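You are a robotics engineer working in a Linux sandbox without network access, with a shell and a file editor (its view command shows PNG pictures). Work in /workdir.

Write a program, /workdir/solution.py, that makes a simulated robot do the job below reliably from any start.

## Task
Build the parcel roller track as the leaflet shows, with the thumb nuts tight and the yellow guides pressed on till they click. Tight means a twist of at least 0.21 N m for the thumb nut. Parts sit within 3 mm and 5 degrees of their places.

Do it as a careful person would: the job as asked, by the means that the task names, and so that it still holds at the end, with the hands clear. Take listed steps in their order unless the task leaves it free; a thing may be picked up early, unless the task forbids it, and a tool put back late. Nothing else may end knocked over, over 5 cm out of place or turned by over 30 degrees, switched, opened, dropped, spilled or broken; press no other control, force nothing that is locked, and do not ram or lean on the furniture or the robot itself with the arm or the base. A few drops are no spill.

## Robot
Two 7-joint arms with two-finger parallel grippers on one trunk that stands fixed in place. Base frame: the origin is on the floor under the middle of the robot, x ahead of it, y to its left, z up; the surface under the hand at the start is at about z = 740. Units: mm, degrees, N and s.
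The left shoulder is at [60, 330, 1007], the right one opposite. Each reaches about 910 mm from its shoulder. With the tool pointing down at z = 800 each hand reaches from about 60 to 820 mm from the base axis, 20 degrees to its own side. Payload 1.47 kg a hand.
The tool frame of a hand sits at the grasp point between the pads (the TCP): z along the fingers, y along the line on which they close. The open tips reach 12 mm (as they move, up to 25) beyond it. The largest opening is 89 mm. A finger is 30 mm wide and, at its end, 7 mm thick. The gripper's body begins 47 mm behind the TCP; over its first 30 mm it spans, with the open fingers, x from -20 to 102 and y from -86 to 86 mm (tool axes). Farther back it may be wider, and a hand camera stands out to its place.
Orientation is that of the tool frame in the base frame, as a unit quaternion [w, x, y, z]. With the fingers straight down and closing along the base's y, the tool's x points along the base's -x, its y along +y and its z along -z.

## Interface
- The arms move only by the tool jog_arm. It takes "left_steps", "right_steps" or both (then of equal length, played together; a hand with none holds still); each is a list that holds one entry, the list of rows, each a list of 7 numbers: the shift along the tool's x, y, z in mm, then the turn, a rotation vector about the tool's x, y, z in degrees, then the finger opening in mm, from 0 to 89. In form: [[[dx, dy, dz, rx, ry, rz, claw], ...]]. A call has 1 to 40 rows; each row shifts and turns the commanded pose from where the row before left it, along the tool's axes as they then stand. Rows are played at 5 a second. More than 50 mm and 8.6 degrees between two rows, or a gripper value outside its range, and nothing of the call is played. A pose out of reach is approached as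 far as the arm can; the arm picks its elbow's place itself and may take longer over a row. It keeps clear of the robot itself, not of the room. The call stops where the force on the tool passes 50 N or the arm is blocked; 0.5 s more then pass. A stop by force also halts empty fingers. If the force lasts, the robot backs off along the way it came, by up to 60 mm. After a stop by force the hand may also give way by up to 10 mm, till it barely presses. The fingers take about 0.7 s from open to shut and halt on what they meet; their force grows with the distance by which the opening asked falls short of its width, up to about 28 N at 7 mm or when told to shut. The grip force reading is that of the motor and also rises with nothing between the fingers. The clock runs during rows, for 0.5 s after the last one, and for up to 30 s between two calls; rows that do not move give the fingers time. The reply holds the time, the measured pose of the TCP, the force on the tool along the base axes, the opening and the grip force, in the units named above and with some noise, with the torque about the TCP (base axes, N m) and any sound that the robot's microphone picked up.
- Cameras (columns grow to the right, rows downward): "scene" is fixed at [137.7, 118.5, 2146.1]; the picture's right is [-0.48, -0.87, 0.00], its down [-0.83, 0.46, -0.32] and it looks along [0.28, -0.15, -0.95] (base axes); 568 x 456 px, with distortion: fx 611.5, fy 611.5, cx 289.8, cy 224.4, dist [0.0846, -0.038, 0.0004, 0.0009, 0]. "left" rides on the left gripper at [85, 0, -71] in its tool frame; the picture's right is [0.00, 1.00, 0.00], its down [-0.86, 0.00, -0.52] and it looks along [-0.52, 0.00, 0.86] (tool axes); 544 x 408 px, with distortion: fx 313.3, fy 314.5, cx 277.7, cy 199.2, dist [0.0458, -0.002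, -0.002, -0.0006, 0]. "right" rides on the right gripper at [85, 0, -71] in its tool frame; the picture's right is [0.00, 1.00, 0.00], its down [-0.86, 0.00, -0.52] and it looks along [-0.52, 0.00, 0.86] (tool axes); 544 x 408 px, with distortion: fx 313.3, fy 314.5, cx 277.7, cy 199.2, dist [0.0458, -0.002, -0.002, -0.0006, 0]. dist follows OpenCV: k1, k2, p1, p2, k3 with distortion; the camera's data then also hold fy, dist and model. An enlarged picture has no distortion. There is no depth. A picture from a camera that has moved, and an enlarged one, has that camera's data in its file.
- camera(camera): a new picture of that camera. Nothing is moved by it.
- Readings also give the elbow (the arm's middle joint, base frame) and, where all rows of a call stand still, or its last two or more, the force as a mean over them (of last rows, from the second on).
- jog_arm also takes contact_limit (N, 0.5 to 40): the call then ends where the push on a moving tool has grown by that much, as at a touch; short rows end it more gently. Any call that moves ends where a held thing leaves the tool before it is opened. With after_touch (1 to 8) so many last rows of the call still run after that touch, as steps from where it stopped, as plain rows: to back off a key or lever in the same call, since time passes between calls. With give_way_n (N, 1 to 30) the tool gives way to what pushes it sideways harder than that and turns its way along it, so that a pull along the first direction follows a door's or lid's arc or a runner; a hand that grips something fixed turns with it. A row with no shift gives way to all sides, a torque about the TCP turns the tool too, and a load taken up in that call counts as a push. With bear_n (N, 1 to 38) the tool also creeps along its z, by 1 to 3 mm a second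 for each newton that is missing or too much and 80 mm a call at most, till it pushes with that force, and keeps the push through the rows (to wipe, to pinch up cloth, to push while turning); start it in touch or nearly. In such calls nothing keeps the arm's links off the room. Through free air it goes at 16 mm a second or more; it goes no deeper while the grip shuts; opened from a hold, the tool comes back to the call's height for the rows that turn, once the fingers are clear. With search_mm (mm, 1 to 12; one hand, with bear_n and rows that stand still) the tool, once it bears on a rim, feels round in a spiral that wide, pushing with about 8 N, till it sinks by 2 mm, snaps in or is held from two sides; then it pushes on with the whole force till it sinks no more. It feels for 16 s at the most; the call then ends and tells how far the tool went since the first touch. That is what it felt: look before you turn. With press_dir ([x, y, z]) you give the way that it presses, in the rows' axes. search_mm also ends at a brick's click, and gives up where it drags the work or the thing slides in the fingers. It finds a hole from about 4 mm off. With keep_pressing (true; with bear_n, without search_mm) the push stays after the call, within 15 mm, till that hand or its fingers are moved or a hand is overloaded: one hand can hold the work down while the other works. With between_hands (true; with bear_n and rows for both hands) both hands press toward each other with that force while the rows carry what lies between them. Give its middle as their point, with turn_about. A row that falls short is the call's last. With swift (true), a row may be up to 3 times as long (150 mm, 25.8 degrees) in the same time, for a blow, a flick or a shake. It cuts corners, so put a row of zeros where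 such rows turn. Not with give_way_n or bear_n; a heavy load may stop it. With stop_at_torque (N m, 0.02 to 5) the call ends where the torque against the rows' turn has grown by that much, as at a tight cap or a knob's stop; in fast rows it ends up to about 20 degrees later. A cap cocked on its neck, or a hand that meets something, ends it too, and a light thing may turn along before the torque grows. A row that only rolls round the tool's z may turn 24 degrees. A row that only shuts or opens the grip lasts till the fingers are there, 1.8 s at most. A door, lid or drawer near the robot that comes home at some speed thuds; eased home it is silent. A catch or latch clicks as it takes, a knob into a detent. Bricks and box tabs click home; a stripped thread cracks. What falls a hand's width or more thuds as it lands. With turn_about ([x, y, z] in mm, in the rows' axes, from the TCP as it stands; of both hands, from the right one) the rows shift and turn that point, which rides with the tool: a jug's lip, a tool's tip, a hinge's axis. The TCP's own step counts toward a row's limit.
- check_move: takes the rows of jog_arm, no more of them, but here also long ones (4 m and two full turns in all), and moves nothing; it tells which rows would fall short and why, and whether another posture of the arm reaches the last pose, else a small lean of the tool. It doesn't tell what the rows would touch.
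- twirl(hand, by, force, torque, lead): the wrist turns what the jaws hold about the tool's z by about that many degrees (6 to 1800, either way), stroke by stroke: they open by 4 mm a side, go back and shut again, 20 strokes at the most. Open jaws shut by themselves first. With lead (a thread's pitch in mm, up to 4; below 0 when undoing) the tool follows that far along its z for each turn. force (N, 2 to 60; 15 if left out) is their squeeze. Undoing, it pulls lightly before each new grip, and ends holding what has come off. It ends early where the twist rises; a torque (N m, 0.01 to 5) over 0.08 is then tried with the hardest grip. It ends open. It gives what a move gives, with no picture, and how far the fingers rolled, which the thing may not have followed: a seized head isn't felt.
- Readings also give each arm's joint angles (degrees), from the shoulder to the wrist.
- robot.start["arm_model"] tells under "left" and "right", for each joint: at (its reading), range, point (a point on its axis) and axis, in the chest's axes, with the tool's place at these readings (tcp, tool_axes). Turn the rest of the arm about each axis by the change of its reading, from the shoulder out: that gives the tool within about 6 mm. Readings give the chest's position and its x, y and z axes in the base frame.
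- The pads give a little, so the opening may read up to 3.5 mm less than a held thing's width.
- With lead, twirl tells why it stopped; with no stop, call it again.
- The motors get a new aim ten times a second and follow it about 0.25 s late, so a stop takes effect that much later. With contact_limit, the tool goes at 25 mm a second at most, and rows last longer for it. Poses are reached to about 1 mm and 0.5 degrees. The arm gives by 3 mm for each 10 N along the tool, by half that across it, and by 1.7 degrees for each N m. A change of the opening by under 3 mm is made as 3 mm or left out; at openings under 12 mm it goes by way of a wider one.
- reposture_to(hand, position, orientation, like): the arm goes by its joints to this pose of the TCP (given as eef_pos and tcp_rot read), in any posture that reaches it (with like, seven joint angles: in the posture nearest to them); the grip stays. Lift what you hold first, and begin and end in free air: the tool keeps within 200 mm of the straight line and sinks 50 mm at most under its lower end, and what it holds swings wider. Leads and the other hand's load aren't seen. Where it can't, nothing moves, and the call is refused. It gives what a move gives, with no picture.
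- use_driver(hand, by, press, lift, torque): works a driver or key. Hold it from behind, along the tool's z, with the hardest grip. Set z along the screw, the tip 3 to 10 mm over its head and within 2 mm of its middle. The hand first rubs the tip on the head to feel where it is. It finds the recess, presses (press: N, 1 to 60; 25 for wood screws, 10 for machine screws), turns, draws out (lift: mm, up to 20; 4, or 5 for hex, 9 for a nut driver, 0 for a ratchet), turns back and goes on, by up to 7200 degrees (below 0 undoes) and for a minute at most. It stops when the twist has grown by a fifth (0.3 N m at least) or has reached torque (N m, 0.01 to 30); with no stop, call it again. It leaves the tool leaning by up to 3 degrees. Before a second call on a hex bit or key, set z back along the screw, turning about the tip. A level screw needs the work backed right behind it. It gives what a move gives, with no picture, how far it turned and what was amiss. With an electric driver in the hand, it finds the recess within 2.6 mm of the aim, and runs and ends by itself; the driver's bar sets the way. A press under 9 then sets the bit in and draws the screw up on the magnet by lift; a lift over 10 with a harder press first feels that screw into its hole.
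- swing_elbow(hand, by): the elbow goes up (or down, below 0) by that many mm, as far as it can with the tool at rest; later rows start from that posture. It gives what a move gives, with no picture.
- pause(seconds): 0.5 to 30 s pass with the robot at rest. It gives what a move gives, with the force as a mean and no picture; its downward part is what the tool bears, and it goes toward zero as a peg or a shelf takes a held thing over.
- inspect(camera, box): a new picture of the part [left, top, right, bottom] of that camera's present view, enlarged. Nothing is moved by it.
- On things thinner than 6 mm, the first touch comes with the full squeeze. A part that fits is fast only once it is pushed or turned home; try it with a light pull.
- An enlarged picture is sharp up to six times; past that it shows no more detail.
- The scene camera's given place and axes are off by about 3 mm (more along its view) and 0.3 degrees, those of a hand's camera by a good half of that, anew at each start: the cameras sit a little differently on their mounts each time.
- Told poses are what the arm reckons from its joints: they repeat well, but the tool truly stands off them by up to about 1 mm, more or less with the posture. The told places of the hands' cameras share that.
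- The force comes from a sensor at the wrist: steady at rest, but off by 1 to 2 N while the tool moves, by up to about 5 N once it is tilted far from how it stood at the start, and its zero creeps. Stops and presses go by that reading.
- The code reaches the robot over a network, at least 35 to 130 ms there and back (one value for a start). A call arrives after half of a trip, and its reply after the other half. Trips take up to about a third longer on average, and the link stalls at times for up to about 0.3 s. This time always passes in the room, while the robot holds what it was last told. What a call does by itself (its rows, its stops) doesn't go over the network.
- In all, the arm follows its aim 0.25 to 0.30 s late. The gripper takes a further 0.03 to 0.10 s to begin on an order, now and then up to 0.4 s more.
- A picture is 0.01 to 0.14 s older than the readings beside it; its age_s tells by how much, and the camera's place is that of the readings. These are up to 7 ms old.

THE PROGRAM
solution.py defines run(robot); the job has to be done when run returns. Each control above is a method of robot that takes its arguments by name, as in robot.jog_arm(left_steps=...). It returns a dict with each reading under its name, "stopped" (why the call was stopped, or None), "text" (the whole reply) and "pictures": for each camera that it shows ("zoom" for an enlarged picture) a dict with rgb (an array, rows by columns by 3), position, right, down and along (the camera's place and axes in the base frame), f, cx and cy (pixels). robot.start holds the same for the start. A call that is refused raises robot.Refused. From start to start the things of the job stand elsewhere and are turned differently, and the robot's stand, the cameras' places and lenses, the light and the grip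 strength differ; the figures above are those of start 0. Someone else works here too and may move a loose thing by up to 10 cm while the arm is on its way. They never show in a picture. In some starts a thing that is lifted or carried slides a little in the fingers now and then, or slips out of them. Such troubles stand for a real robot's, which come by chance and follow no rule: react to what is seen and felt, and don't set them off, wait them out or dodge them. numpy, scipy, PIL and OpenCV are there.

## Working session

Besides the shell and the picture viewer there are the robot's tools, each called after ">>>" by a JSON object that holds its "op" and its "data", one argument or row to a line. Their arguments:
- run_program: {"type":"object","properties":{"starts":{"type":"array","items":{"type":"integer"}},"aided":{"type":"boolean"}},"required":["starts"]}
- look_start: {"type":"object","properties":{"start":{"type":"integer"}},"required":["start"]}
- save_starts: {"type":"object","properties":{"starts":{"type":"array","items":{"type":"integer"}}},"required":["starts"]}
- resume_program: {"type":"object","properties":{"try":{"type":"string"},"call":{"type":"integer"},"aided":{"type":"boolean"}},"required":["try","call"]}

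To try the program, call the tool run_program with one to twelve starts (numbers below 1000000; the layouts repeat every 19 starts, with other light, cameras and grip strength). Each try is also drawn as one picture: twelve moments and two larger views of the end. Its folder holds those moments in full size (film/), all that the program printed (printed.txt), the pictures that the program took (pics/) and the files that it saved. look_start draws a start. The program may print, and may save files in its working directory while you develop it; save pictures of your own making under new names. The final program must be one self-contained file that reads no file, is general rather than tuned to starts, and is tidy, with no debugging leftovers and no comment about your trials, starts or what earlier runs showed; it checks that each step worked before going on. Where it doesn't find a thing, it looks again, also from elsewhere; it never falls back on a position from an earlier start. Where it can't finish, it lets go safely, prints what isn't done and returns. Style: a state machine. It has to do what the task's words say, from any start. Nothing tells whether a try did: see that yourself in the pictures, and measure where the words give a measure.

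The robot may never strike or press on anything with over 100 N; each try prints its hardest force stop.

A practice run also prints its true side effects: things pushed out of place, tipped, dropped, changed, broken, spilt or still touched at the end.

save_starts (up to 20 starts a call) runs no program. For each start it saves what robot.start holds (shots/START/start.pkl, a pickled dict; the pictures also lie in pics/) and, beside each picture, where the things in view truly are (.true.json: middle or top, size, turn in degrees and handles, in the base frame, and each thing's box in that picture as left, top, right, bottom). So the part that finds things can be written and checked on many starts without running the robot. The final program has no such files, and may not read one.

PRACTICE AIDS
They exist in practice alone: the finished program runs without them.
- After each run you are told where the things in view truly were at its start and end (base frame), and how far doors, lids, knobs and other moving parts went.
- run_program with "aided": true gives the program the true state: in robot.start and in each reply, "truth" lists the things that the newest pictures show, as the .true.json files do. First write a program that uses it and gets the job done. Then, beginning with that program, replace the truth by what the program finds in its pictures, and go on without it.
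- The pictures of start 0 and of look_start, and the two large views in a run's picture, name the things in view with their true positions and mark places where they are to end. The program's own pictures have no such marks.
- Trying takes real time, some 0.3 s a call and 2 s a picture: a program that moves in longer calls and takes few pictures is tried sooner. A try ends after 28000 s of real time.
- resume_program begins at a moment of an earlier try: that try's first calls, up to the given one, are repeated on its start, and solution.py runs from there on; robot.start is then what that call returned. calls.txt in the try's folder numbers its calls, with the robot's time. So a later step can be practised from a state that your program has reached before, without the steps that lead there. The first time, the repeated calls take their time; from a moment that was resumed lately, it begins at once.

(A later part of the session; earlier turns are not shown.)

>>> {"op": "run_program", "data": {
  "starts": [26,33,20,4,11,15],
  "aided": true
}}

```text
start 26: the program ran to its end; ended at 1142 s after 555 calls; force stops 0; side effects: none; picture: runs/027_start26/film.png
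truly, at the start (base frame, mm): notched rail middle [585.0, -355.0, 766.0], turned 0.0 degrees; notched rail middle [585.0, -415.0, 766.0], turned 0.0 degrees; steel roller middle [673.0, 120.0, 761.0], turned -90.0 degrees; steel roller middle [497.0, 120.0, 761.0], turned -90.0 degrees; steel roller middle [673.0, 178.0, 761.0], turned -90.0 degrees; steel roller middle [497.0, 178.0, 761.0], turned -90.0 degrees; steel roller middle [673.0, 236.0, 761.0], turned -90.0 degrees; steel roller middle [497.0, 236.0, 761.0], turned -90.0 degrees; steel roller middle [673.0, 294.0, 761.0], turned -90.0 degrees; end stop middle [470.0, -260.0, 780.0], turned -90.0 degrees; side guide middle [585.0, -475.0, 759.0], turned 0.0 degrees; side guide middle [585.0, -527.0, 759.0], turned 0.0 degrees; thumb nut middle [511.0, 51.0, 767.0], turned -32.0 degrees; thumb nut middle [467.0, -109.0, 767.0], turned -141.0 degrees; thumb nut middle [450.0, -184.0, 767.0], turned 83.0 degrees; thumb nut middle [751.0, -177.0, 767.0], turned -174.0 degrees
truly, at the end (base frame, mm): notched rail middle [700.0, -119.0, 773.0], turned 90.0 degrees; notched rail middle [569.0, -120.0, 773.0], turned 90.0 degrees; steel roller middle [635.0, -234.0, 778.0], turned -90.0 degrees; steel roller middle [635.0, -196.0, 778.0], turned -90.0 degrees; steel roller middle [634.0, -158.0, 778.0], turned -90.0 degrees; steel roller middle [634.0, -119.0, 778.0], turned -90.0 degrees; steel roller middle [634.0, -82.0, 778.0], turned -90.0 degrees; steel roller middle [634.0, -44.0, 778.0], turned -90.0 degrees; steel roller middle [635.0, -6.0, 778.0], turned -90.0 degrees; end stop middle [635.0, -271.0, 787.0], turned -90.0 degrees; side guide middle [700.0, -119.0, 796.0], turned -90.0 degrees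; side guide middle [569.0, -120.0, 796.0], turned 90.0 degrees; thumb nut middle [700.0, 33.0, 778.0], turned -67.0 degrees; thumb nut middle [568.0, 32.0, 778.0], turned -159.0 degrees; thumb nut middle [569.0, -272.0, 778.0], turned 20.0 degrees; thumb nut middle [701.0, -271.0, 778.0], turned 142.0 degrees
Trouble in GRIP: the fingers shut to 0.0 mm on the thumb nut
t=1142 calls=555 pics=169 cpu=102 troubles=1 done=xxxxxxxxxxxxxxxx []

start 33: the program ran to its end; ended at 1112 s after 507 calls; force stops 0; side effects: none; picture: runs/027_start33/film.png
truly, at the start (base frame, mm): notched rail middle [585.0, -305.0, 766.0], turned 0.0 degrees; notched rail middle [585.0, -365.0, 766.0], turned 0.0 degrees; steel roller middle [673.0, 170.0, 761.0], turned -90.0 degrees; steel roller middle [497.0, 170.0, 761.0], turned -90.0 degrees; steel roller middle [673.0, 228.0, 761.0], turned -90.0 degrees; steel roller middle [497.0, 228.0, 761.0], turned -90.0 degrees; steel roller middle [673.0, 286.0, 761.0], turned -90.0 degrees; steel roller middle [497.0, 286.0, 761.0], turned -90.0 degrees; steel roller middle [673.0, 344.0, 761.0], turned -90.0 degrees; end stop middle [470.0, -210.0, 780.0], turned -90.0 degrees; side guide middle [585.0, -425.0, 759.0], turned 0.0 degrees; side guide middle [499.0, -527.0, 759.0], turned 150.0 degrees; thumb nut middle [419.0, -81.0, 767.0], turned 133.0 degrees; thumb nut middle [506.0, -87.0, 767.0], turned -96.0 degrees; thumb nut middle [408.0, -14.0, 767.0], turned -45.0 degrees; thumb nut middle [518.0, -34.0, 767.0], turned 16.0 degrees
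truly, at the end (base frame, mm): notched rail middle [701.0, -70.0, 773.0], turned 90.0 degrees; notched rail middle [569.0, -70.0, 773.0], turned 90.0 degrees; steel roller middle [635.0, -184.0, 778.0], turned -90.0 degrees; steel roller middle [635.0, -146.0, 778.0], turned -90.0 degrees; steel roller middle [635.0, -107.0, 778.0], turned -90.0 degrees; steel roller middle [635.0, -69.0, 778.0], turned -90.0 degrees; steel roller middle [635.0, -32.0, 778.0], turned -90.0 degrees; steel roller middle [634.0, 7.0, 778.0], turned -90.0 degrees; steel roller middle [635.0, 44.0, 778.0], turned -90.0 degrees; end stop middle [635.0, -221.0, 787.0], turned -90.0 degrees; side guide middle [701.0, -70.0, 796.0], turned -90.0 degrees; side guide middle [569.0, -70.0, 796.0], turned -90.0 degrees; thumb nut middle [568.0, -222.0, 778.0], turned 79.0 degrees; thumb nut middle [700.0, -222.0, 778.0], turned -130.0 degrees; thumb nut middle [569.0, 82.0, 778.0], turned -72.0 degrees; thumb nut middle [701.0, 82.0, 778.0], turned -9.0 degrees
Trouble in PLACE: the left arm stopped: stopped in row 11 (left hand): the held thing left the tool; the commanded pose is now the measured one
t=1112 calls=507 pics=131 cpu=84 troubles=1 done=xxxxxxxxxxxxxxxx []

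start 20: the program ran to its end; ended at 457 s after 227 calls; force stops 0; side effects: none; picture: runs/027_start20/film.png
truly, at the start (base frame, mm): notched rail middle [685.0, -205.0, 766.0], turned 0.0 degrees; notched rail middle [685.0, -265.0, 766.0], turned 0.0 degrees; steel roller middle [773.0, 270.0, 761.0], turned -90.0 degrees; steel roller middle [597.0, 270.0, 761.0], turned -90.0 degrees; steel roller middle [773.0, 328.0, 761.0], turned -90.0 degrees; steel roller middle [597.0, 328.0, 761.0], turned -90.0 degrees; steel roller middle [773.0, 386.0, 761.0], turned -90.0 degrees; steel roller middle [597.0, 386.0, 761.0], turned -90.0 degrees; steel roller middle [773.0, 444.0, 761.0], turned -90.0 degrees; end stop middle [570.0, -110.0, 780.0], turned -90.0 degrees; side guide middle [685.0, -325.0, 759.0], turned 0.0 degrees; side guide middle [782.0, -353.0, 759.0], turned 180.0 degrees; thumb nut middle [586.0, 34.0, 767.0], turned 4.0 degrees; thumb nut middle [496.0, -87.0, 758.0], turned -170.0 degrees; thumb nut middle [528.0, 48.0, 767.0], turned 173.0 degrees; thumb nut middle [510.0, -17.0, 767.0], turned -161.0 degrees
truly, at the end (base frame, mm): notched rail middle [800.0, 30.0, 782.0], turned -89.0 degrees; notched rail middle [685.0, -265.0, 766.0], turned 0.0 degrees; steel roller middle [773.0, 270.0, 761.0], turned -90.0 degrees; steel roller middle [597.0, 270.0, 761.0], turned -90.0 degrees; steel roller middle [773.0, 328.0, 761.0], turned -90.0 degrees; steel roller middle [597.0, 328.0, 761.0], turned -90.0 degrees; steel roller middle [773.0, 386.0, 761.0], turned -90.0 degrees; steel roller middle [597.0, 386.0, 761.0], turned -90.0 degrees; steel roller middle [773.0, 444.0, 761.0], turned -90.0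 degrees; end stop middle [570.0, -110.0, 780.0], turned -90.0 degrees; side guide middle [685.0, -325.0, 759.0], turned 0.0 degrees; side guide middle [782.0, -353.0, 759.0], turned 180.0 degrees; thumb nut middle [586.0, 34.0, 767.0], turned 4.0 degrees; thumb nut middle [496.0, -87.0, 758.0], turned -170.0 degrees; thumb nut middle [528.0, 48.0, 767.0], turned 173.0 degrees; thumb nut middle [510.0, -17.0, 767.0], turned -161.0 degrees
Trouble in GRIP: the fingers met something on their way to the rail
Trouble in PLACE: the rail has slid too far in the fingers
Trouble in SET_DOWN: there is no room to set the rail down
t=457 calls=227 pics=102 cpu=191 troubles=3 done=................ []

start 4: the program ran to its end; ended at 1218 s after 601 calls; force stops 0; side effects: none; picture: runs/027_start4/film.png
truly, at the start (base frame, mm): notched rail middle [585.0, -305.0, 766.0], turned 0.0 degrees; notched rail middle [659.0, -372.0, 766.0], turned 2.0 degrees; steel roller middle [673.0, 170.0, 761.0], turned -90.0 degrees; steel roller middle [497.0, 170.0, 761.0], turned -90.0 degrees; steel roller middle [673.0, 228.0, 761.0], turned -90.0 degrees; steel roller middle [497.0, 228.0, 761.0], turned -90.0 degrees; steel roller middle [673.0, 286.0, 761.0], turned -90.0 degrees; steel roller middle [497.0, 286.0, 761.0], turned -90.0 degrees; steel roller middle [673.0, 344.0, 761.0], turned -90.0 degrees; end stop middle [470.0, -210.0, 780.0], turned -90.0 degrees; side guide middle [585.0, -425.0, 759.0], turned 0.0 degrees; side guide middle [566.0, -543.0, 747.0], turned 3.0 degrees; thumb nut middle [513.0, 119.0, 767.0], turned 65.0 degrees; thumb nut middle [407.0, 1.0, 767.0], turned 70.0 degrees; thumb nut middle [426.0, -71.0, 767.0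], turned -87.0 degrees; thumb nut middle [503.0, -63.0, 767.0], turned -88.0 degrees
truly, at the end (base frame, mm): notched rail middle [569.0, -69.0, 773.0], turned 90.0 degrees; notched rail middle [700.0, -70.0, 773.0], turned 90.0 degrees; steel roller middle [634.0, -184.0, 778.0], turned -90.0 degrees; steel roller middle [635.0, -146.0, 778.0], turned -90.0 degrees; steel roller middle [634.0, -107.0, 778.0], turned -90.0 degrees; steel roller middle [635.0, -69.0, 778.0], turned -90.0 degrees; steel roller middle [634.0, -32.0, 778.0], turned -90.0 degrees; steel roller middle [634.0, 6.0, 778.0], turned 90.0 degrees; steel roller middle [635.0, 45.0, 778.0], turned -90.0 degrees; end stop middle [635.0, -221.0, 787.0], turned -90.0 degrees; side guide middle [700.0, -70.0, 796.0], turned -90.0 degrees; side guide middle [569.0, -69.0, 796.0], turned 90.0 degrees; thumb nut middle [700.0, 82.0, 778.0], turned 19.0 degrees; thumb nut middle [568.0, 82.0, 778.0], turned 49.0 degrees; thumb nut middle [568.0, -222.0, 778.0], turned -129.0 degrees; thumb nut middle [700.0, -222.0, 778.0], turned -129.0 degrees
Trouble in PLACE: the left arm stopped: stopped in row 12 (left hand): the held thing left the tool; the commanded pose is now the measured one
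Trouble in PLACE: the left arm stopped: stopped in row 7 (left hand): the held thing left the tool; the commanded pose is now the measured one
t=1218 calls=601 pics=179 cpu=105 troubles=2 done=xxxxxxxxxxxxxxxx []

start 11: the program ran to its end; ended at 1109 s after 485 calls; force stops 0; side effects: none; picture: runs/027_start11/film.png
truly, at the start (base frame, mm): notched rail middle [635.0, -305.0, 766.0], turned 0.0 degrees; notched rail middle [635.0, -365.0, 766.0], turned 0.0 degrees; steel roller middle [723.0, 170.0, 761.0], turned -90.0 degrees; steel roller middle [547.0, 170.0, 761.0], turned -90.0 degrees; steel roller middle [723.0, 228.0, 761.0], turned -90.0 degrees; steel roller middle [547.0, 228.0, 761.0], turned -90.0 degrees; steel roller middle [723.0, 286.0, 761.0], turned -90.0 degrees; steel roller middle [547.0, 286.0, 761.0], turned -90.0 degrees; steel roller middle [723.0, 344.0, 761.0], turned -90.0 degrees; end stop middle [520.0, -210.0, 780.0], turned -90.0 degrees; side guide middle [709.0, -456.0, 759.0], turned -170.0 degrees; side guide middle [705.0, -560.0, 750.0], turned 171.0 degrees; thumb nut middle [546.0, 341.0, 767.0], turned 36.0 degrees; thumb nut middle [520.0, 2.0, 767.0], turned 90.0 degrees; thumb nut middle [494.0, 50.0, 767.0], turned -17.0 degrees; thumb nut middle [569.0, -252.0, 767.0], turned -100.0 degrees
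truly, at the end (base frame, mm): notched rail middle [749.0, -70.0, 773.0], turned 90.0 degrees; notched rail middle [618.0, -70.0, 773.0], turned 90.0 degrees; steel roller middle [683.0, -184.0, 778.0], turned -90.0 degrees; steel roller middle [684.0, -146.0, 778.0], turned -90.0 degrees; steel roller middle [684.0, -108.0, 778.0], turned -90.0 degrees; steel roller middle [684.0, -70.0, 778.0], turned -90.0 degrees; steel roller middle [684.0, -32.0, 778.0], turned -90.0 degrees; steel roller middle [684.0, 6.0, 778.0], turned -90.0 degrees; steel roller middle [685.0, 44.0, 778.0], turned -90.0 degrees; end stop middle [684.0, -221.0, 787.0], turned -90.0 degrees; side guide middle [749.0, -70.0, 796.0], turned -90.0 degrees; side guide middle [618.0, -70.0, 796.0], turned 90.0 degrees; thumb nut middle [751.0, 82.0, 778.0], turned -34.0 degrees; thumb nut middle [618.0, -222.0, 778.0], turned 51.0 degrees; thumb nut middle [619.0, 82.0, 778.0], turned -41.0 degrees; thumb nut middle [750.0, -222.0, 778.0], turned -155.0 degrees
t=1109 calls=485 pics=110 cpu=76 troubles=0 done=xxxxxxxxxxxxxxxx []

start 15: the program ran to its end; ended at 1157 s after 539 calls; force stops 0; side effects: none; picture: runs/027_start15/film.png
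truly, at the start (base frame, mm): notched rail middle [635.0, -405.0, 766.0], turned 0.0 degrees; notched rail middle [635.0, -465.0, 766.0], turned 0.0 degrees; steel roller middle [723.0, 70.0, 761.0], turned -90.0 degrees; steel roller middle [547.0, 70.0, 761.0], turned -90.0 degrees; steel roller middle [723.0, 128.0, 761.0], turned -90.0 degrees; steel roller middle [547.0, 128.0, 761.0], turned -90.0 degrees; steel roller middle [723.0, 186.0, 761.0], turned -90.0 degrees; steel roller middle [547.0, 186.0, 761.0], turned -90.0 degrees; steel roller middle [723.0, 244.0, 761.0], turned -90.0 degrees; end stop middle [520.0, -310.0, 780.0], turned -90.0 degrees; side guide middle [635.0, -525.0, 759.0], turned 0.0 degrees; side guide middle [657.0, -635.0, 758.0], turned -143.0 degrees; thumb nut middle [468.0, -180.0, 767.0], turned -173.0 degrees; thumb nut middle [559.0, -36.0, 767.0], turned 115.0 degrees; thumb nut middle [553.0, -182.0, 767.0], turned -9.0 degrees; thumb nut middle [486.0, 13.0, 767.0], turned -135.0 degrees
truly, at the end (base frame, mm): notched rail middle [751.0, -169.0, 773.0], turned 90.0 degrees; notched rail middle [618.0, -170.0, 773.0], turned 90.0 degrees; steel roller middle [685.0, -284.0, 778.0], turned -90.0 degrees; steel roller middle [684.0, -246.0, 778.0], turned -90.0 degrees; steel roller middle [684.0, -207.0, 778.0], turned -90.0 degrees; steel roller middle [684.0, -170.0, 778.0], turned -90.0 degrees; steel roller middle [684.0, -132.0, 778.0], turned -90.0 degrees; steel roller middle [685.0, -94.0, 778.0], turned -90.0 degrees; steel roller middle [684.0, -56.0, 778.0], turned -90.0 degrees; end stop middle [685.0, -322.0, 787.0], turned -90.0 degrees; side guide middle [751.0, -169.0, 796.0], turned -90.0 degrees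; side guide middle [618.0, -170.0, 796.0], turned -90.0 degrees; thumb nut middle [619.0, -322.0, 778.0], turned 140.0 degrees; thumb nut middle [750.0, -18.0, 778.0], turned 60.0 degrees; thumb nut middle [751.0, -322.0, 778.0], turned -57.0 degrees; thumb nut middle [618.0, -18.0, 778.0], turned 170.0 degrees
Trouble in PLACE: the right arm stopped: stopped in row 5 (right hand): the held thing left the tool; the commanded pose is now the measured one
t=1156 calls=539 pics=153 cpu=84 troubles=1 done=xxxxxxxxxxxxxxxx []
```

```bash
cd /workdir && cat dev/conf.json && grep -v "^   #" runs/027_start20/log.txt | cut -c1-220 | head -150
```

```text
{"troubles":9,"clock":1900}
CALIBRATE call 0 t=0 cpu=1 slot 0 
  tips 3 0.73 [0.73, 0.73, 0.73, 0.73, 0.69, 0.23, 0.22, 0.2, 0.14] singly [0.61, 0.88, 0.7]
  calibrate left [-0.65, -0.3, 3.26, 0.0, -0.0, -0.07]
  tips 3 0.69 [0.21, 0.34, 0.66, 0.69, 0.68, 0.65, 0.57, 0.35, 0.28] singly [0.83, 0.65, 0.56]
  calibrate right [2.01, 0.44, 1.24, 0.0, -0.0, 0.05]
FIND_BED call 20 t=33 cpu=2 slot 0 
CHECK_BED call 32 t=39 cpu=4 slot 0 
  track match 0.66/239 change [0.56, 0.21, -0.33, -0.0, -0.0, 0.08] bed [734.3, 28.5, 755.7, -0.0, -0.0, -90.1]
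SURVEY call 35 t=45 cpu=4 slot 0 
  found side guide 0.80 lie 0 [681.3, -327.4, 759.5, 0.0, 0.0, -0.2]
  found side guide 0.68 lie 0 [778.3, -355.5, 759.5, -0.0, 0.0, -0.6]
  found end stop 0.73 lie 0 [567.8, -112.2, 780.0, 0.0, 0.0, -0.3]
  found rail 0.62 lie 0 [681.9, -207.7, 766.0, -0.0, 0.0, -0.2]
  found rail 0.60 lie 0 [681.9, -267.6, 766.0, -0.0, 0.0, -0.2]
  found thumb nut 0.81 lie 0 [493.6, -88.8, 758.5, -0.0, 0.0, -81.4]
  found thumb nut 0.79 lie 0 [526.1, 45.1, 767.5, -0.0, -0.0, -38.4]
  found thumb nut 0.78 lie 0 [585.7, 33.3, 767.5, -0.0, 0.0, -86.3]
  found thumb nut 0.74 lie 0 [508.0, -19.4, 767.5, -0.0, -0.0, -70.1]
  found roller 0.57 lie 0 [597.3, 270.0, 761.5, 0.0, 0.0, 0.1]
  found roller 0.56 lie 0 [597.4, 386.4, 761.6, -0.0, 0.0, 0.2]
  found roller 0.55 lie 0 [597.4, 328.2, 761.5, -0.0, 0.0, 0.1]
  found roller 0.47 lie 0 [773.7, 270.3, 761.5, 0.0, -0.0, 0.1]
  found roller 0.47 lie 0 [773.8, 386.6, 761.6, -0.0, -0.0, 0.0]
  found roller 0.46 lie 0 [773.8, 328.4, 761.6, -0.0, -0.0, 0.0]
  found roller 0.37 lie 0 [774.1, 444.8, 761.6, 0.0, -0.0, 0.2]
  found ---
CHOOSE call 61 t=59 cpu=24 slot 0 
LOOK call 61 t=59 cpu=24 slot 1 rail
  plan PLACE left cost 17.2 open 28 tool-in-part [-101.6, 0.0, 17.7, 180.0, -20.0, 0.0] grip [580.3, -207.4, 783.7, 180.0, -20.0, -0.2] goal [797.9, 28.4, 772.5, 9.0, -0.0, -90.1] slack 22,6
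  closely rail lie 0 match 0.56/210 [684.4, -205.7, 766.0, -0.0, -0.0, -0.0] from [684.4, -205.7, 766.0, -0.0, -0.0, -0.0]
APPROACH call 64 t=83 cpu=25 slot 1 rail
  plan PLACE left cost 16.8 open 28 tool-in-part [-101.6, 0.0, 17.7, 180.0, -20.0, 0.0] grip [582.8, -205.7, 783.7, 180.0, -20.0, -0.0] goal [797.9, 28.4, 772.5, 9.0, -0.0, -90.1] slack 22,6
  closely rail lie 0 match 0.62/366 [684.5, -205.6, 766.0, -0.0, 0.0, -0.0] from [684.6, -205.5, 766.0, -0.0, 0.0, 0.0]
GRIP call 66 t=87 cpu=26 slot 1 rail
PRINT Trouble in GRIP: the fingers met something on their way to the rail
!! TROUBLE in GRIP
RECOVER call 68 t=90 cpu=26 slot 1 rail
CHECK_BED call 71 t=96 cpu=26 slot 1 rail
  track match 0.70/222 change [0.92, 0.03, 0.86, 0.0, 0.0, 0.07] bed [734.3, 29.4, 756.9, 0.0, 0.0, -90.0]
SURVEY call 74 t=100 cpu=26 slot 1 rail
  found side guide 0.78 lie 0 [681.7, -326.8, 759.5, -0.0, 0.0, -0.2]
  found side guide 0.65 lie 0 [778.6, -354.8, 759.5, 0.0, 0.0, -0.6]
  found end stop 0.73 lie 0 [567.7, -111.6, 780.0, 0.0, 0.0, -0.2]
  found rail 0.63 lie 0 [700.7, -231.7, 766.0, -0.0, 0.0, -0.9]
  found rail 0.62 lie 0 [682.0, -266.9, 766.0, 0.0, 0.0, -0.2]
  found thumb nut 0.80 lie 0 [527.2, 47.4, 767.5, -0.0, 0.0, -97.1]
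  found thumb nut 0.79 lie 0 [493.7, -88.4, 758.5, -0.0, 0.0, -79.6]
  found thumb nut 0.77 lie 0 [585.3, 33.4, 767.5, -0.0, 0.0, -86.3]
  found thumb nut 0.75 lie 0 [508.1, -19.0, 767.5, -0.0, -0.0, -70.2]
  found roller 0.57 lie 0 [596.5, 269.6, 761.5, 0.0, 0.0, -0.0]
  found roller 0.55 lie 0 [596.5, 385.5, 761.5, -0.0, 0.0, 0.1]
  found roller 0.53 lie 0 [596.5, 327.6, 761.5, -0.0, 0.0, 0.1]
  found roller 0.47 lie 0 [772.5, 269.5, 761.5, 0.0, -0.0, -0.1]
  found roller 0.45 lie 0 [772.5, 385.6, 761.5, -0.0, -0.0, 0.0]
  found roller 0.44 lie 0 [772.5, 327.6, 761.5, -0.0, -0.0, -0.1]
  found roller 0.41 lie 0 [772.5, 443.7, 761.5, -0.0, -0.0, 0.2]
  found ---
CHOOSE call 100 t=114 cpu=46 slot 1 rail
LOOK call 100 t=114 cpu=46 slot 1 rail
  plan PLACE left cost 18.8 open 28 tool-in-part [-104.6, 0.0, 18.3, 180.0, -30.0, 0.0] grip [596.1, -230.1, 784.3, 180.0, -30.0, -0.9] goal [798.0, 29.4, 773.7, 9.0, 0.0, -90.0] slack 17,9
  closely rail lie 0 match 0.66/210 [703.2, -230.1, 766.0, 0.0, 0.0, -0.7] from [703.2, -230.1, 766.0, 0.0, 0.0, -0.7]
APPROACH call 103 t=140 cpu=48 slot 1 rail
  plan PLACE left cost 18.4 open 28 tool-in-part [-104.6, 0.0, 18.3, 180.0, -30.0, 0.0] grip [598.6, -228.9, 784.3, 180.0, -30.0, -0.7] goal [798.0, 29.4, 773.7, 9.0, 0.0, -90.0] slack 17,9
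  closely rail lie 0 match 0.66/379 [703.5, -230.0, 766.0, -0.0, 0.0, -0.7] from [703.6, -229.9, 766.0, 0.0, 0.0, -0.7]
GRIP call 105 t=143 cpu=48 slot 1 rail
PLACE call 109 t=150 cpu=48 slot 1 rail
  held [0.35, 0.51] change [1.5, 0.5, -5.2, -0.0, 1.8, -0.1] pose [798.9, 27.9, 794.6, 9.0, 2.0, -89.8]
  track match 0.67/36 change [0.28, 1.09, -0.73, 0.0, -0.0, 0.02] bed [735.4, 29.2, 756.1, 0.0, -0.0, -90.0]
  held [0.41, 0.47] change [-0.1, 0.1, -0.4, -0.0, 0.2, -0.0] pose [797.4, 27.0, 800.1, 9.0, 0.1, -90.2]
  track match 0.72/40 change [-0.01, 0.2, 0.18, 0.0, -0.0, 0.02] bed [735.6, 29.2, 756.3, 0.0, -0.0, -89.9]
  held [0.45, 0.67] change [-1.4, 0.2, -6.7, -0.0, 6.2, 0.1] pose [798.3, 27.8, 792.5, 9.0, 6.0, -89.3]
  track match 0.65/48 change [-0.05, 0.1, 0.02, -0.0, -0.0, 0.09] bed [735.7, 29.2, 756.3, 0.0, -0.0, -89.9]
  held [0.42, 0.65] change [0.1, -0.1, -6.4, -0.0, 4.0, -0.1] pose [798.9, 28.4, 789.8, 8.6, 5.0, -89.3]
  track match 0.68/52 change [0.08, -0.1, 0.18, 0.0, -0.0, 0.02] bed [735.6, 29.1, 756.5, 0.0, -0.0, -89.8]
  held [0.54, 0.68] change [0.5, 0.2, -4.3, -0.0, 1.8, -0.2] pose [798.9, 29.4, 791.9, 8.6, 2.5, -89.6]
  track match 0.70/58 change [-0.15, 0.39, 0.05, -0.0, -0.0, 0.01] bed [736.0, 29.3, 756.6, 0.0, -0.0, -89.8]
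  held [0.49, 0.68] change [-0.2, -0.3, -4.4, -0.0, 2.6, 0.0] pose [800.0, 29.5, 792.9, 8.4, 3.1, -89.8]
  track match 0.77/52 change [-0.29, -0.34, -0.02, -0.0, -0.0, -0.05] bed [735.6, 29.6, 756.5, -0.0, -0.0, -89.9]
  held [0.44, 0.64] change [0.3, -0.3, -6.3, -0.0, 3.3, 0.0] pose [799.8, 29.1, 792.3, 8.9, 3.4, -89.8]
  track match 0.78/57 change [0.11, -0.06, 0.1, -0.0, -0.0, -0.04] bed [735.6, 29.5, 756.6, -0.0, -0.0, -89.9]
  held [0.41, 0.65] change [-0.3, -0.0, -6.5, -0.0, 3.9, -0.1] pose [799.1, 29.3, 791.8, 9.0, 3.8, -89.5]
  track match 0.72/63 change [0.22, -0.01, -0.1, 0.0, 0.0, -0.02] bed [735.6, 29.2, 756.5, -0.0, -0.0, -89.9]
  held [0.45, 0.67] change [0.6, -0.0, -7.1, -0.0, 3.6, -0.1] pose [799.1, 29.3, 790.6, 9.2, 3.4, -89.5]
  track match 0.71/69 change [-0.22, 0.13, -0.13, 0.0, 0.0, 0.04] bed [735.7, 29.5, 756.4, 0.0, -0.0, -89.9]
PRINT Trouble in PLACE: the rail has slid too far in the fingers
!! TROUBLE in PLACE
SET_DOWN call 143 t=192 cpu=50 slot 1 rail
PRINT Trouble in SET_DOWN: there is no room to set the rail down
!! TROUBLE in SET_DOWN
RECOVER call 144 t=194 cpu=52 slot 1 rail
CHECK_BED call 148 t=205 cpu=52 slot 1 rail
  track match 0.69/224 change [-0.4, 0.9, 0.88, 0.0, -0.0, -0.05] bed [734.7, 29.9, 756.9, 0.0, -0.0, -90.0]
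SURVEY call 151 t=210 cpu=53 slot 1 rail
  found side guide 0.75 lie 0 [681.2, -326.8, 759.5, -0.0, 0.0, -0.1]
  found side guide 0.69 lie 0 [778.1, -354.8, 759.5, -0.0, 0.0, -0.6]
  found end stop 0.72 lie 0 [567.4, -111.6, 780.0, -0.0, 0.0, -0.1]
  found rail 0.62 lie 0 [681.6, -267.0, 766.0, -0.0, 0.0, -0.2]
  found rail 0.56 lie 0 [803.6, 24.1, 773.0, -0.0, 0.0, -90.6]
  found thumb nut 0.81 lie 0 [527.2, 47.5, 767.5, -0.0, 0.0, -96.9]
  found thumb nut 0.79 lie 0 [493.3, -88.5, 758.5, -0.0, 0.0, -80.8]
  found thumb nut 0.77 lie 0 [507.9, -18.9, 767.5, -0.0, -0.0, -69.9]
  found thumb nut 0.77 lie 0 [585.3, 33.5, 767.5, -0.0, 0.0, -86.4]
  found roller 0.56 lie 0 [596.3, 269.9, 761.5, 0.0, 0.0, 0.0]
  found roller 0.54 lie 0 [596.4, 385.9, 761.5, -0.0, 0.0, 0.1]
  found roller 0.50 lie 0 [596.3, 327.7, 761.5, -0.0, 0.0, 0.2]
  found roller 0.47 lie 0 [770.0, 265.3, 761.5, 0.0, 0.0, -0.3]
  found roller 0.46 lie 0 [772.4, 328.0, 761.5, -0.0, -0.0, 0.0]
  found roller 0.45 lie 0 [772.3, 386.0, 761.6, -0.0, -0.0, -0.1]
  found roller 0.39 lie 0 [772.3, 444.1, 761.6, -0.0, -0.0, 0.1]
  found ---
CHOOSE call 177 t=225 cpu=66 slot 1 rail
LOOK call 177 t=225 cpu=66 slot 1 rail
  plan SET_DOWN NONE
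  closely rail lie 0 match 0.48/224 [800.5, -46.6, 779.5, 0.0, 4.5, -89.2] from [800.5, -46.6, 779.5, 0.0, 4.5, -89.2]
CHOOSE call 180 t=243 cpu=81 slot 1 rail
LOOK call 180 t=243 cpu=81 slot 1 rail
  plan SET_DOWN NONE
  closely rail lie 0 match 0.60/213 [799.1, 28.7, 780.9, -0.1, 2.7, -89.4] from [799.7, 29.6, 773.9, -0.0, 0.0, -89.7]
CHOOSE call 185 t=268 cpu=99 slot 1 rail
LOOK call 185 t=268 cpu=99 slot 1 rail
  plan SET_DOWN NONE
  closely rail lie 0 match 0.48/223 [800.7, -46.7, 779.2, 0.0, 4.2, -89.2] from [800.7, -46.7, 779.2, 0.0, 4.2, -89.1]
CHOOSE call 190 t=297 cpu=113 slot 1 rail
LOOK call 190 t=297 cpu=113 slot 1 rail
  plan SET_DOWN NONE
  closely rail lie 0 match 0.58/213 [799.2, 28.4, 780.6, -0.1, 2.9, -89.4] from [799.9, 29.5, 773.9, -0.0, 0.0, -89.7]
CHOOSE call 195 t=322 cpu=126 slot 1 rail
LOOK call 195 t=322 cpu=126 slot 1 rail
  plan SET_DOWN NONE
  closely rail lie 0 match 0.47/223 [800.8, -46.8, 779.5, -0.0, 4.0, -89.2] from [800.8, -46.7, 779.6, 0.0, 4.1, -89.2]
CHOOSE call 200 t=343 cpu=137 slot 1 rail
LOOK call 200 t=343 cpu=137 slot 1 rail
  plan SET_DOWN NONE
  closely rail lie 0 match 0.43/217 [799.8, 29.7, 773.9, -0.0, 0.0, -89.7] from [799.8, 29.6, 773.9, -0.0, 0.0, -89.7]
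CHOOSE call 205 t=364 cpu=151 slot 1 rail
LOOK call 205 t=364 cpu=151 slot 1 rail
  plan SET_DOWN NONE
  closely rail lie 0 match 0.46/222 [800.8, -46.8, 779.3, 0.1, 4.0, -89.2] from [800.8, -46.9, 779.3, 0.0, 3.7, -89.2]
CHOOSE call 210 t=386 cpu=160 slot 1 rail
LOOK call 210 t=386 cpu=160 slot 1 rail
  plan SET_DOWN NONE
  closely rail lie 0 match 0.55/212 [799.3, 28.7, 780.6, -0.1, 2.8, -89.4] from [800.1, 29.3, 773.0, 0.0, 0.0, -89.7]
CHOOSE call 215 t=405 cpu=172 slot 1 rail
LOOK call 215 t=405 cpu=172 slot 1 rail
  plan SET_DOWN NONE
  closely rail lie 0 match 0.45/246 [800.3, -9.1, 781.2, 0.0, 3.8, -89.2] from [800.2, -9.0, 781.5, 0.0, 4.1, -89.2]
CHOOSE call 220 t=425 cpu=182 slot 1 rail
LOOK call 220 t=425 cpu=182 slot 1 rail
  plan SET_DOWN NONE
  closely rail lie 0 match 0.64/245 [799.0, 28.3, 781.8, -0.2, 3.1, -89.4] from [799.0, 28.3, 781.8, -0.1, 3.1, -89.4]
```

```bash
cd /workdir/dev && cat src/25_table.py src/30_survey.py
```

```text
# --------------------------------------------------------------------------------------------
# What is known of the table
# --------------------------------------------------------------------------------------------

@dataclass(eq=False)
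class Part:
    """A loose part. pose is that of its lie's shape."""
    kind: Kind
    lie: Lie
    pose: np.ndarray


@dataclass(eq=False)
class Slot:
    """A place on the bed. Its poses are in the bed's frame."""
    kind: Kind
    home: np.ndarray
    found: np.ndarray = None    # where its part was last seen; None while it is empty
    engaged: bool = False       # whether making it fast has begun
    done: bool = False
    tries: int = 0
    doubt: str = ""             # what may be wrong with it


def make_slots():
    """All places in the leaflet's order; within a step the far side and the arrow's head first."""
    sides, across = (STUD_Y, -STUD_Y), turn(z=90)
    return [*(Slot(RAIL, shift(0, y, 17)) for y in sides),
            *(Slot(NUT, shift(x, y, 22.5)) for x in (STUD_X, -STUD_X) for y in sides),
            *(Slot(ROLLER, shift(x, 0, 22) @ across) for x in NOTCH_XS[::-1]),
            *(Slot(GUIDE, shift(0, y, 39.5)) for y in sides),
            Slot(STOP, shift(SOCKET_X, 0, 31) @ across)]


def on_mat(bed):
    """The bed's pose, set level and at the height that it has on the mat."""
    return raised(levelled(bed), BED_Z - bed[2, 3])


def within(ranges, points):
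    return np.all([(low <= points[..., axis]) & (points[..., axis] <= high)
                   for axis, (low, high) in enumerate(ranges)], axis=0)


def overlap(things, points, margin, way=(0, 0, 1)):
    """How far the points have to go along way to clear the (shape, pose) pairs; below 0 they are clear."""
    most = -np.inf
    for shape, pose in things:
        local, up = place(invert(pose), points), way @ pose[:3, :3]
        reach = margin + 1 + 60 * math.hypot(*up[:2])
        near = local[np.all((local > shape.low - (reach, reach, np.inf))
                            & (local < shape.high + (reach, reach, 200)), axis=1)]
        if len(near):
            most = max(most, *(solid.cover(near, up, margin) for solid in shape.solids))
    return most


class Table:
    """The poses of the room, the bed, the parts laid on it and the loose parts."""

    def __init__(self, bed):
        self.room = self.bed = on_mat(bed)
        self.slots, self.loose, self.chocks = make_slots(), [], []
        self.failed_grips, self.awkward = [], []    # poses of the tool, and of parts that gave trouble
        self.track = BED        # the bed with the rails and rollers that lie on it

    def slots_of(self, kind):
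        return [slot for slot in self.slots if slot.kind is kind]

    def empty_slots(self, kind):
        return [slot for slot in self.slots_of(kind) if slot.found is None]

    def laid(self, *kinds, but=None):
        return [(slot.kind.upright.shape, self.bed @ slot.found) for slot in self.slots
                if slot.found is not None and slot is not but and (slot.kind in kinds or not kinds)]

    def assembly(self, but=None):
        return [(BED, self.bed), *self.laid(but=but)]

    def built(self, *kinds):
        """The bed with what is laid on it, as one shape."""
        parts = [shape.moved(invert(self.bed) @ pose) for shape, pose in self.laid(*kinds)]
        return Shape([solid for shape in (BED, *parts) for solid in shape.solids])

    def things(self, but=None):
        """All that a hand has to stay clear of, but for one slot's or one loose part."""
        rollers = [levelled(part.pose) for part in self.loose if part.kind is ROLLER]
        return [(ROOM, self.room), *self.assembly(but),
                *((CHOCKS, pose) for pose in self.chocks + rollers),
                *((part.lie.shape, part.pose) for part in self.loose if part is not but)]

    def part_for(self, slot):
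        """The loose part to take next.

        Parts that gave trouble come last and those on the bed first; else all trips are kept short.
        """
        ranks = {part: (sum(apart(part.pose, pose) < 15 for pose in self.awkward),
                        not self.over_bed(part.pose[:3, 3]))
                 for part in self.loose if part.kind is slot.kind}
        parts = [part for part, rank in ranks.items() if rank == min(ranks.values())]
        slots = self.empty_slots(slot.kind)[:len(parts)]
        trips = [[apart(part.pose, self.bed @ other.home) ** 2 * (1.2 if other is slot else 1)
                  for part in parts] for other in slots]
        return parts[linear_sum_assignment(trips)[1][0]] if parts else None

    def record(self, slot, found):
        slot.found = found
        if slot.kind is RAIL and found is not None:
            slot.found = shift(*found[:2, 3], slot.home[2, 3]) @ turn(z=heading_of(found[:3, 0]))
        if slot.kind in (RAIL, ROLLER):
            self.track = self.built(RAIL, ROLLER)

    def seat(self, slot):
        """Where the slot's part belongs in the bed's frame, given how its rails truly lie."""
        rails = [rail for rail in self.slots_of(RAIL)
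                 if slot.kind is ROLLER or (slot.kind is GUIDE and rail.home[1, 3] == slot.home[1, 3])]
        offsets = [untwist(rail.found @ invert(rail.home)) for rail in rails]
        return twist(np.mean(offsets, axis=0)) @ slot.home if rails else slot.home

    def misfit(self, slot, found):
        """By how much a part is off its seat: sideways, in height and in angle."""
        if found is None:
            return math.inf, math.inf, math.inf
        off, axis = invert(self.seat(slot)) @ found, 2 if slot.kind is NUT else 0
        return math.hypot(*off[:2, 3]), off[2, 3], angle_between(off[:3, axis], np.eye(3)[axis])

    def bears(self, part):
        """Whether the part is in an empty place, or both its halves lie on something, not over or in it."""
        if any(apart(part.pose, seat) < 6 for seat in self.open_seats(part)):
            return True
        firm, skin = [(ROOM, self.room), *self.assembly()], part.lie.shape.skin
        props = firm + [(CHOCKS, pose) for pose in self.chocks]
        return all(overlap(firm, half, 0.0) < 5.5 and overlap(props, half, 0.0) > -4
                   for side in (-1, 1) for half in [place(part.pose, skin[side * skin[:, 0] > 0])])

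    def open_seats(self, part):
        """The poses that an upright part would have in the empty places for it."""
        return [raised(self.bed @ slot.home, part.kind.proud)
                for slot in self.empty_slots(part.kind) if part.lie is part.kind.upright]

    def spans(self, part):
        """Whether the part is over the table."""
        return within(TABLE_RANGES, place(invert(self.room), part.pose[:3, 3]))

    def over_bed(self, points):
        return within(zip(BED.low[:2], BED.high[:2]), place(invert(self.bed), points))

    def grounded(self, lie, pose):
        """The lie at the pose's place and heading on the table, mat or bed; over a step it slopes."""
        pose = levelled(pose)
        xs = np.linspace(-1, 1, 60) * lie.shape.high[0]
        line = place(pose, np.outer(xs, (1, 0, 0)))
        ground = np.select([self.over_bed(line), within(MAT_RANGES, place(invert(self.room), line))],
                           [BED_Z, MAT_Z], TABLE_Z)
        slopes = (ground[30:] - ground[:30, None]) / (xs[30:] - xs[:30, None])
        middles = ground[:30, None] - slopes * xs[:30, None]
        pitch = np.clip(math.degrees(math.atan(slopes.flat[middles.argmax()])), -8, 8)
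        leaning = turn(*lie.leaning)
        pose[2, 3] = middles.max() - place(leaning, lie.shape.corners)[:, 2].min()
        return pose @ turn(y=-pitch) @ leaning

    def rests(self, part, eye):
        """The part, where the eye sees it: on the ground, on what is built, or in an empty place."""
        seen, shape = part.pose[:3, 3], part.lie.shape
        sight = (eye - seen) / (eye[2] - seen[2])
        rest = part.pose
        for _ in range(3):
            rest = self.grounded(part.lie, rest)
            rest[:3, 3] = seen + (rest[2, 3] - seen[2]) * sight
        found = [rest]
        keel = np.outer(np.linspace(-0.8, 0.8, 41), (shape.high[0], 0, 0)) + (0, 0, shape.low[2])
        rise = overlap(self.assembly(), place(levelled(rest), keel), 0.0, sight)
        if rise > 5:
            found.append(shift(*rise * sight) @ levelled(rest) @ turn(*part.lie.leaning))
        for seat in self.open_seats(part):
            there = seen + (seat[2, 3] - seen[2]) * sight
            if math.dist(there, seat[:3, 3]) < 20:
                found.append(shift(*there) @ turn(z=heading_of(part.pose[:3, 0])))
        return [replace(part, pose=pose) for pose in found]
# --------------------------------------------------------------------------------------------
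# Vision: finding things anywhere on the table
# --------------------------------------------------------------------------------------------

def stitch(whole, tiles, zoom=2.6):
    """One large view without distortion, from enlarged parts of the picture whole."""
    height, width = (round(zoom * size) for size in whole["rgb"].shape[:2])
    f, cx, cy = zoom * whole["f"], zoom * whole["cx"], zoom * whole["cy"]
    total, weight = np.zeros((height, width, 3), np.float32), np.zeros((height, width), np.float32)
    for tile in tiles:
        scale = f / tile["f"]
        warp = np.array([[scale, 0, cx - 0.5 - scale * (tile["cx"] - 0.5)],
                         [0, scale, cy - 0.5 - scale * (tile["cy"] - 0.5)]])
        inside = np.pad(np.ones(np.subtract(tile["rgb"].shape[:2], 20), np.uint8), 10)
        fade = cv2.warpAffine(cv2.distanceTransform(inside, cv2.DIST_L1, 3), warp, (width, height))
        total += cv2.warpAffine(tile["rgb"], warp, (width, height)) * fade[..., None]
        weight += fade
    view = View({**tiles[0], "rgb": total / weight.clip(min=1e-3)[..., None],
                 "f": f, "fy": f, "cx": cx, "cy": cy})
    view.blind[weight < 1] = 1
    return view


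def bar_candidates(view, paint, bar, centre, ranges, count):
    """(likeness, pose) pairs where the view, from above, looks like a bar of this paint; best first."""
    length, width, height = bar
    cell = 2.0 if width < 100 else 5.0
    xs, ys = (np.arange(low, high, cell) for low, high in ranges)
    corner = shift(*centre[:2, 3], height) @ turn(z=heading_of(centre[:3, 0])) @ shift(xs[0], ys[0])
    uv = view.pixel(place(corner, np.dstack([*np.meshgrid(xs - xs[0], ys - ys[0]),
                                             np.zeros((len(ys), len(xs)))])))
    seen = view.shows(uv)
    layers = sample(np.ascontiguousarray(view.paints[..., paint]), uv) * seen
    if paint == METAL:
        layers = np.dstack([layers, edge_field(sample(view.rgb, uv)) * seen[..., None]])
    long, wide = round(length / cell), round(width / cell)
    side = math.ceil(math.hypot(len(xs), len(ys)))
    best, best_angle = np.zeros(seen.shape, np.float32), np.zeros(seen.shape)
    for angle in np.arange(0, 180, 180 / round(long * 0.7) if length > width else 180):
        warp = cv2.getRotationMatrix2D((len(xs) / 2, len(ys) / 2), angle, 1.0)
        warp[:, 2] += (side - len(xs)) / 2, (side - len(ys)) / 2
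        turned = cv2.warpAffine(layers, warp, (side, side))
        if paint == METAL:
            double = math.radians(2 * angle)
            across = turned[..., 1] * math.cos(double) + turned[..., 2] * math.sin(double)
            sides = cv2.dilate(cv2.blur(-across, (long, 1)), np.ones((3, 1)))
            ends = cv2.dilate(cv2.blur(across, (1, wide)), np.ones((1, 3)))
            score = cv2.blur(turned[..., 0], (long, wide)) * sum(
                np.roll(edge, way * (size // 2), axis).clip(min=0) / 4
                for edge, size, axis in ((sides, wide, 0), (ends, long, 1)) for way in (-1, 1))
        else:
            inner = cv2.boxFilter(turned, -1, (long, wide), normalize=False)
            outer = cv2.boxFilter(turned, -1, (long + 12, wide + 12), normalize=False)
            score = inner / (long * wide) - 0.5 * (outer - inner) / (12 * (long + wide + 12))
        score = cv2.warpAffine(score, warp, seen.shape[::-1], flags=cv2.WARP_INVERSE_MAP)
        best_angle[score > best] = angle
        best = np.maximum(best, score)
    found = []
    while len(found) < count and best.max() > 0.2:
        row, column = np.unravel_index(best.argmax(), best.shape)
        found.append((best.max(), corner @ shift(column * cell, row * cell) @ turn(z=best_angle[row, column])))
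        spot = ((float(column), float(row)), (max(long / 2, 12), max(wide, 10)), best_angle[row, column])
        cv2.fillConvexPoly(best, cv2.boxPoints(spot).round().astype(np.int32), 0.0)
    return found


def find_track(view, track):
    """The pose of the track, which is the bed with what is on it, in a view of the table; or None."""
    fits = []
    for _, pose in bar_candidates(view, BLUE, (*BED.size[:2], BED_Z), np.eye(4),
                                  ((300, 1050), (-600, 600)), 2):
        for way in (0, 180):
            rough = search([view], track, pose @ turn(z=way), (15, 15, 0, 0, 0, 4))
            fits.append(refine([view], track, rough, (10, 10, 5, 0.05, 0.05, 3)))
    best = max(fits, key=lambda fit: fit.match, default=None)
    return best.pose if best and best.match > SEEN else None


LEVEL_SPREAD = (10, 10, 0.05, 0.05, 0.05, 10)
FREE_SPREAD = (10, 10, 4, 0.3, 2, 10)


def best_fit(views, starts, spans, table):
    """The part that fits best within spans (x, y, heading) of one of the starts, and its fit.

    starts holds (part, slant) pairs; one with a slant may leave its rest, and counts for less.
    """
    others, results, (x, y, swing) = table.assembly(), [], spans
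    for part, slant in starts:
        shape = part.lie.shape
        rough = search(views, shape, part.pose, (x, y, 1.5 * slant, 0, slant, swing), others)
        fit = refine(views, shape, rough, FREE_SPREAD if slant else LEVEL_SPREAD, others)
        part = replace(part, pose=fit.pose)
        doubt = 0.05 * (part.lie is not part.kind.upright) + 0.08 * bool(slant) + 0.25 * (not table.bears(part))
        results.append((fit.match - doubt, part, fit))
    return max(results, key=lambda result: result[0])[1:]


def fit_resting(view, kind, guess, table, close_up):
    """The part that rests near the guessed pose in any of its lies, and its fit."""
    starts = [(rest, slant) for lie in kind.lies for way in lie.ways
              for rest in table.rests(Part(kind, lie, levelled(guess) @ turn(z=way)), view.pose[:3, 3])
              for slant in ((0, 12) if close_up else (0,))]
    swing = math.degrees(30 / kind.upright.shape.size[0]) if kind.is_long else 16
    return best_fit([view], starts, (18, 14, swing), table)


def fit_best(view, kind, guesses, table, close_up):
    """The best result of fit_resting for the guesses, which are tried till one fits well."""
    best = None
    for guess in guesses:
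        part, fit = fit_resting(view, kind, guess, table, close_up)
        if best is None or fit.match > best[1].match:
            best = part, fit
        if fit.match > WELL_SEEN:
            break
    return best


def look_alikes(kind, guess):
    """The guess and, for a rail, the poses that its even row of notches can be mistaken for."""
    return [guess @ shift(x) for x in ((0, 38, -38, 76, -76) if kind is RAIL else (0,))]


def fit_closely(views, part, table):
    """A part that is known to a few mm as close views show it."""
    starts = [(rest, 0) for rest in table.rests(part, views[0].pose[:3, 3])] + [(part, 5)]
    return way_up(views, best_fit(views, starts, (5, 5, 2), table)[0])


def way_up(views, part):
    """A guide with the lie that its upper face shows: plain, with its channel or with its seam."""
    if part.kind is not GUIDE:
        return part
    upright, on_side, upside_down = GUIDE.lies
    ys = np.arange(-6.5, 6.6, 0.5)
    face = block(np.arange(-110, 111, 5), ys, part.lie.shape.high[2:]).reshape(-1, len(ys), 3)
    lines = [sample(view.rgb, uv)[view.shows(uv).all(axis=1), :, :2].sum(axis=2)
             for view in views for uv in [view.pixel(place(part.pose, face))]]
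    lines = np.vstack(lines)
    if not len(lines):
        return part
    profile = np.median(lines / lines.max(axis=1, keepdims=True).clip(min=1.0), axis=0)
    if part.lie is on_side:
        seam_on_left = profile[ys > 3].min() < profile[ys < -3].min()
        return replace(part, pose=part.pose @ turn(z=0 if seam_on_left else 180))
    return replace(part, lie=upside_down if np.ptp(profile[np.abs(ys) <= 4]) > 0.1 else upright)


def fit_held(view, lie, pose):
    """The pose of a part in the fingers, where it may have slid or swung; None if it is not seen."""
    spread, fits = (3, 0.3, 1, 0.05, 1, 0.2), []
    for way in lie.ways if lie.is_round else (0,):
        kept = refine([view], lie.shape, pose @ turn(z=way), spread)
        rough = search([view], lie.shape, kept.pose, (12, 1.5, 12, 0, 10, 0))
        slid = refine([view], lie.shape, rough, spread)
        fits += [(fit.match + bonus, fit.pose @ turn(z=-way))
                 for fit, bonus in ((kept, 0.1), (slid, 0.0)) if fit.match > PLAINLY_SEEN]
    return max(fits, key=lambda entry: entry[0])[1] if fits else None


def shows_guide_end(camera, pose):
    """Whether a hand camera has a clear view of an end face of the upright guide at the pose."""
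    eye = place(invert(pose), camera[:3, 3])
    corner = GUIDE.upright.shape.high * (np.sign(eye[0]), 0, 1)
    _, y, z = place(invert(camera) @ pose, corner)
    return abs(eye[0]) - abs(corner[0]) > 0.28 * math.dist(eye, corner) and -0.56 * z < y < 0.3 * z


def fit_held_guide(view, lie, pose):
    """Like fit_held for a plain bar, which shows a slide only by where its yellow ends."""
    shape = lie.shape
    if lie is GUIDE.upright and shows_guide_end(view.pose, pose):
        side, slides = np.sign(place(invert(pose), view.pose[:3, 3])[0]), np.linspace(-14, 14, 141)
        under_bar = block(side * (shape.high[0] + slides), (0,), (shape.low[2] + LIP_HEIGHT,))
        yellow = sample(view.paints[..., YELLOW].copy(), view.pixel(place(pose, under_bar))) > 0.5
        if yellow[-1] or not yellow.any():
            return None
        pose = pose @ shift(side * slides[yellow].max())
    rough = search([view], shape, pose, (0, 1.5, 0, 0, 0, 0.6))
    return refine([view], shape, rough, (0.02, 0.3, 0.02, 0.05, 0.02, 0.2)).pose


def fit_finger_tips(views):
    """The open finger tips as views show them whose poses are given in the tool frame."""
    starts = [search(views, OPEN_FINGER_TIPS, CAMERA_TILT @ shift(z=depth), (6, 6, 0, 0, 0, 0))
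              for depth in range(-8, 9, 2)]
    return max((refine(views, OPEN_FINGER_TIPS, start, (4, 4, 4, 0.05, 0.05, 0.2), prior=CAMERA_TILT)
                for start in starts), key=lambda fit: fit.match)


def paint_out_assembly(view, table):
    """Keeps what is laid already from being taken for a loose part."""
    for (shape, pose), paint in itertools.product(table.assembly(), (METAL, BLACK, YELLOW, RED)):
        bodies = [place(pose, solid.corners) for solid in shape.solids if solid.paint == paint]
        view.paints[view.mask(bodies) > 0, paint] = 0.0


def find_parts(views, table, phantoms, known):
    """The loose parts still to be laid, as (sureness, part) pairs; known holds those seen before.

    What is found is painted out, so that it is not taken for something else. phantoms holds
    parts that a closer look did not bear out.
    """
    found = []
    for view in views:
        paint_out_assembly(view, table)
    for kind in (GUIDE, STOP, RAIL, NUT, ROLLER):
        wanted = len(table.empty_slots(kind))
        rated = [(sureness, part) for sureness, part in known if part.kind is kind]
        guesses = [(likeness, guess, view) for view in views if len(surest(rated, WELL_SEEN)) < wanted
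                   for likeness, guess in bar_candidates(view, kind.paint, kind.bar, table.room,
                                                         TABLE_RANGES, wanted + 10)]
        for _, guess, view in sorted(guesses, key=lambda entry: -entry[0])[:2 * wanted + 10]:
            if len(surest(rated, WELL_SEEN)) >= wanted:
                break
            part, fit = fit_best(view, kind, look_alikes(kind, guess), table, False)
            printed = within(LEAFLET_RANGES, place(invert(table.room), part.pose[:3, 3]))
            doubts = printed + sum(p.kind is kind and apart(p.pose, part.pose) < 15 for p in phantoms)
            if fit.amount > 10 and table.spans(part):
                rated.append((fit.match * 0.5 ** doubts, part))
        found += surest(rated, 0.2)[:wanted]
        for view, (_, part) in itertools.product(views, surest(rated, PLAINLY_SEEN)[:wanted]):
            view.paints[view.mask([place(part.pose, part.lie.shape.corners)]) > 0] = 0.0
    return found


def surest(rated, least):
    """Of (sureness, part) pairs those above least that do not clash, the surest first."""
    chosen = []
    for sureness, part in sorted(rated, key=lambda entry: -entry[0]):
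        if sureness > least and not any(clash(part, other) for _, other in chosen):
            chosen.append((sureness, part))
    return chosen


def clash(a, b):
    """Whether two parts would have to be in the same place."""
    offset = place(invert(b.pose), a.pose[:3, 3])
    return bool(np.all(np.abs(offset[:2]) < 0.75 * b.lie.shape.size[:2]))
```

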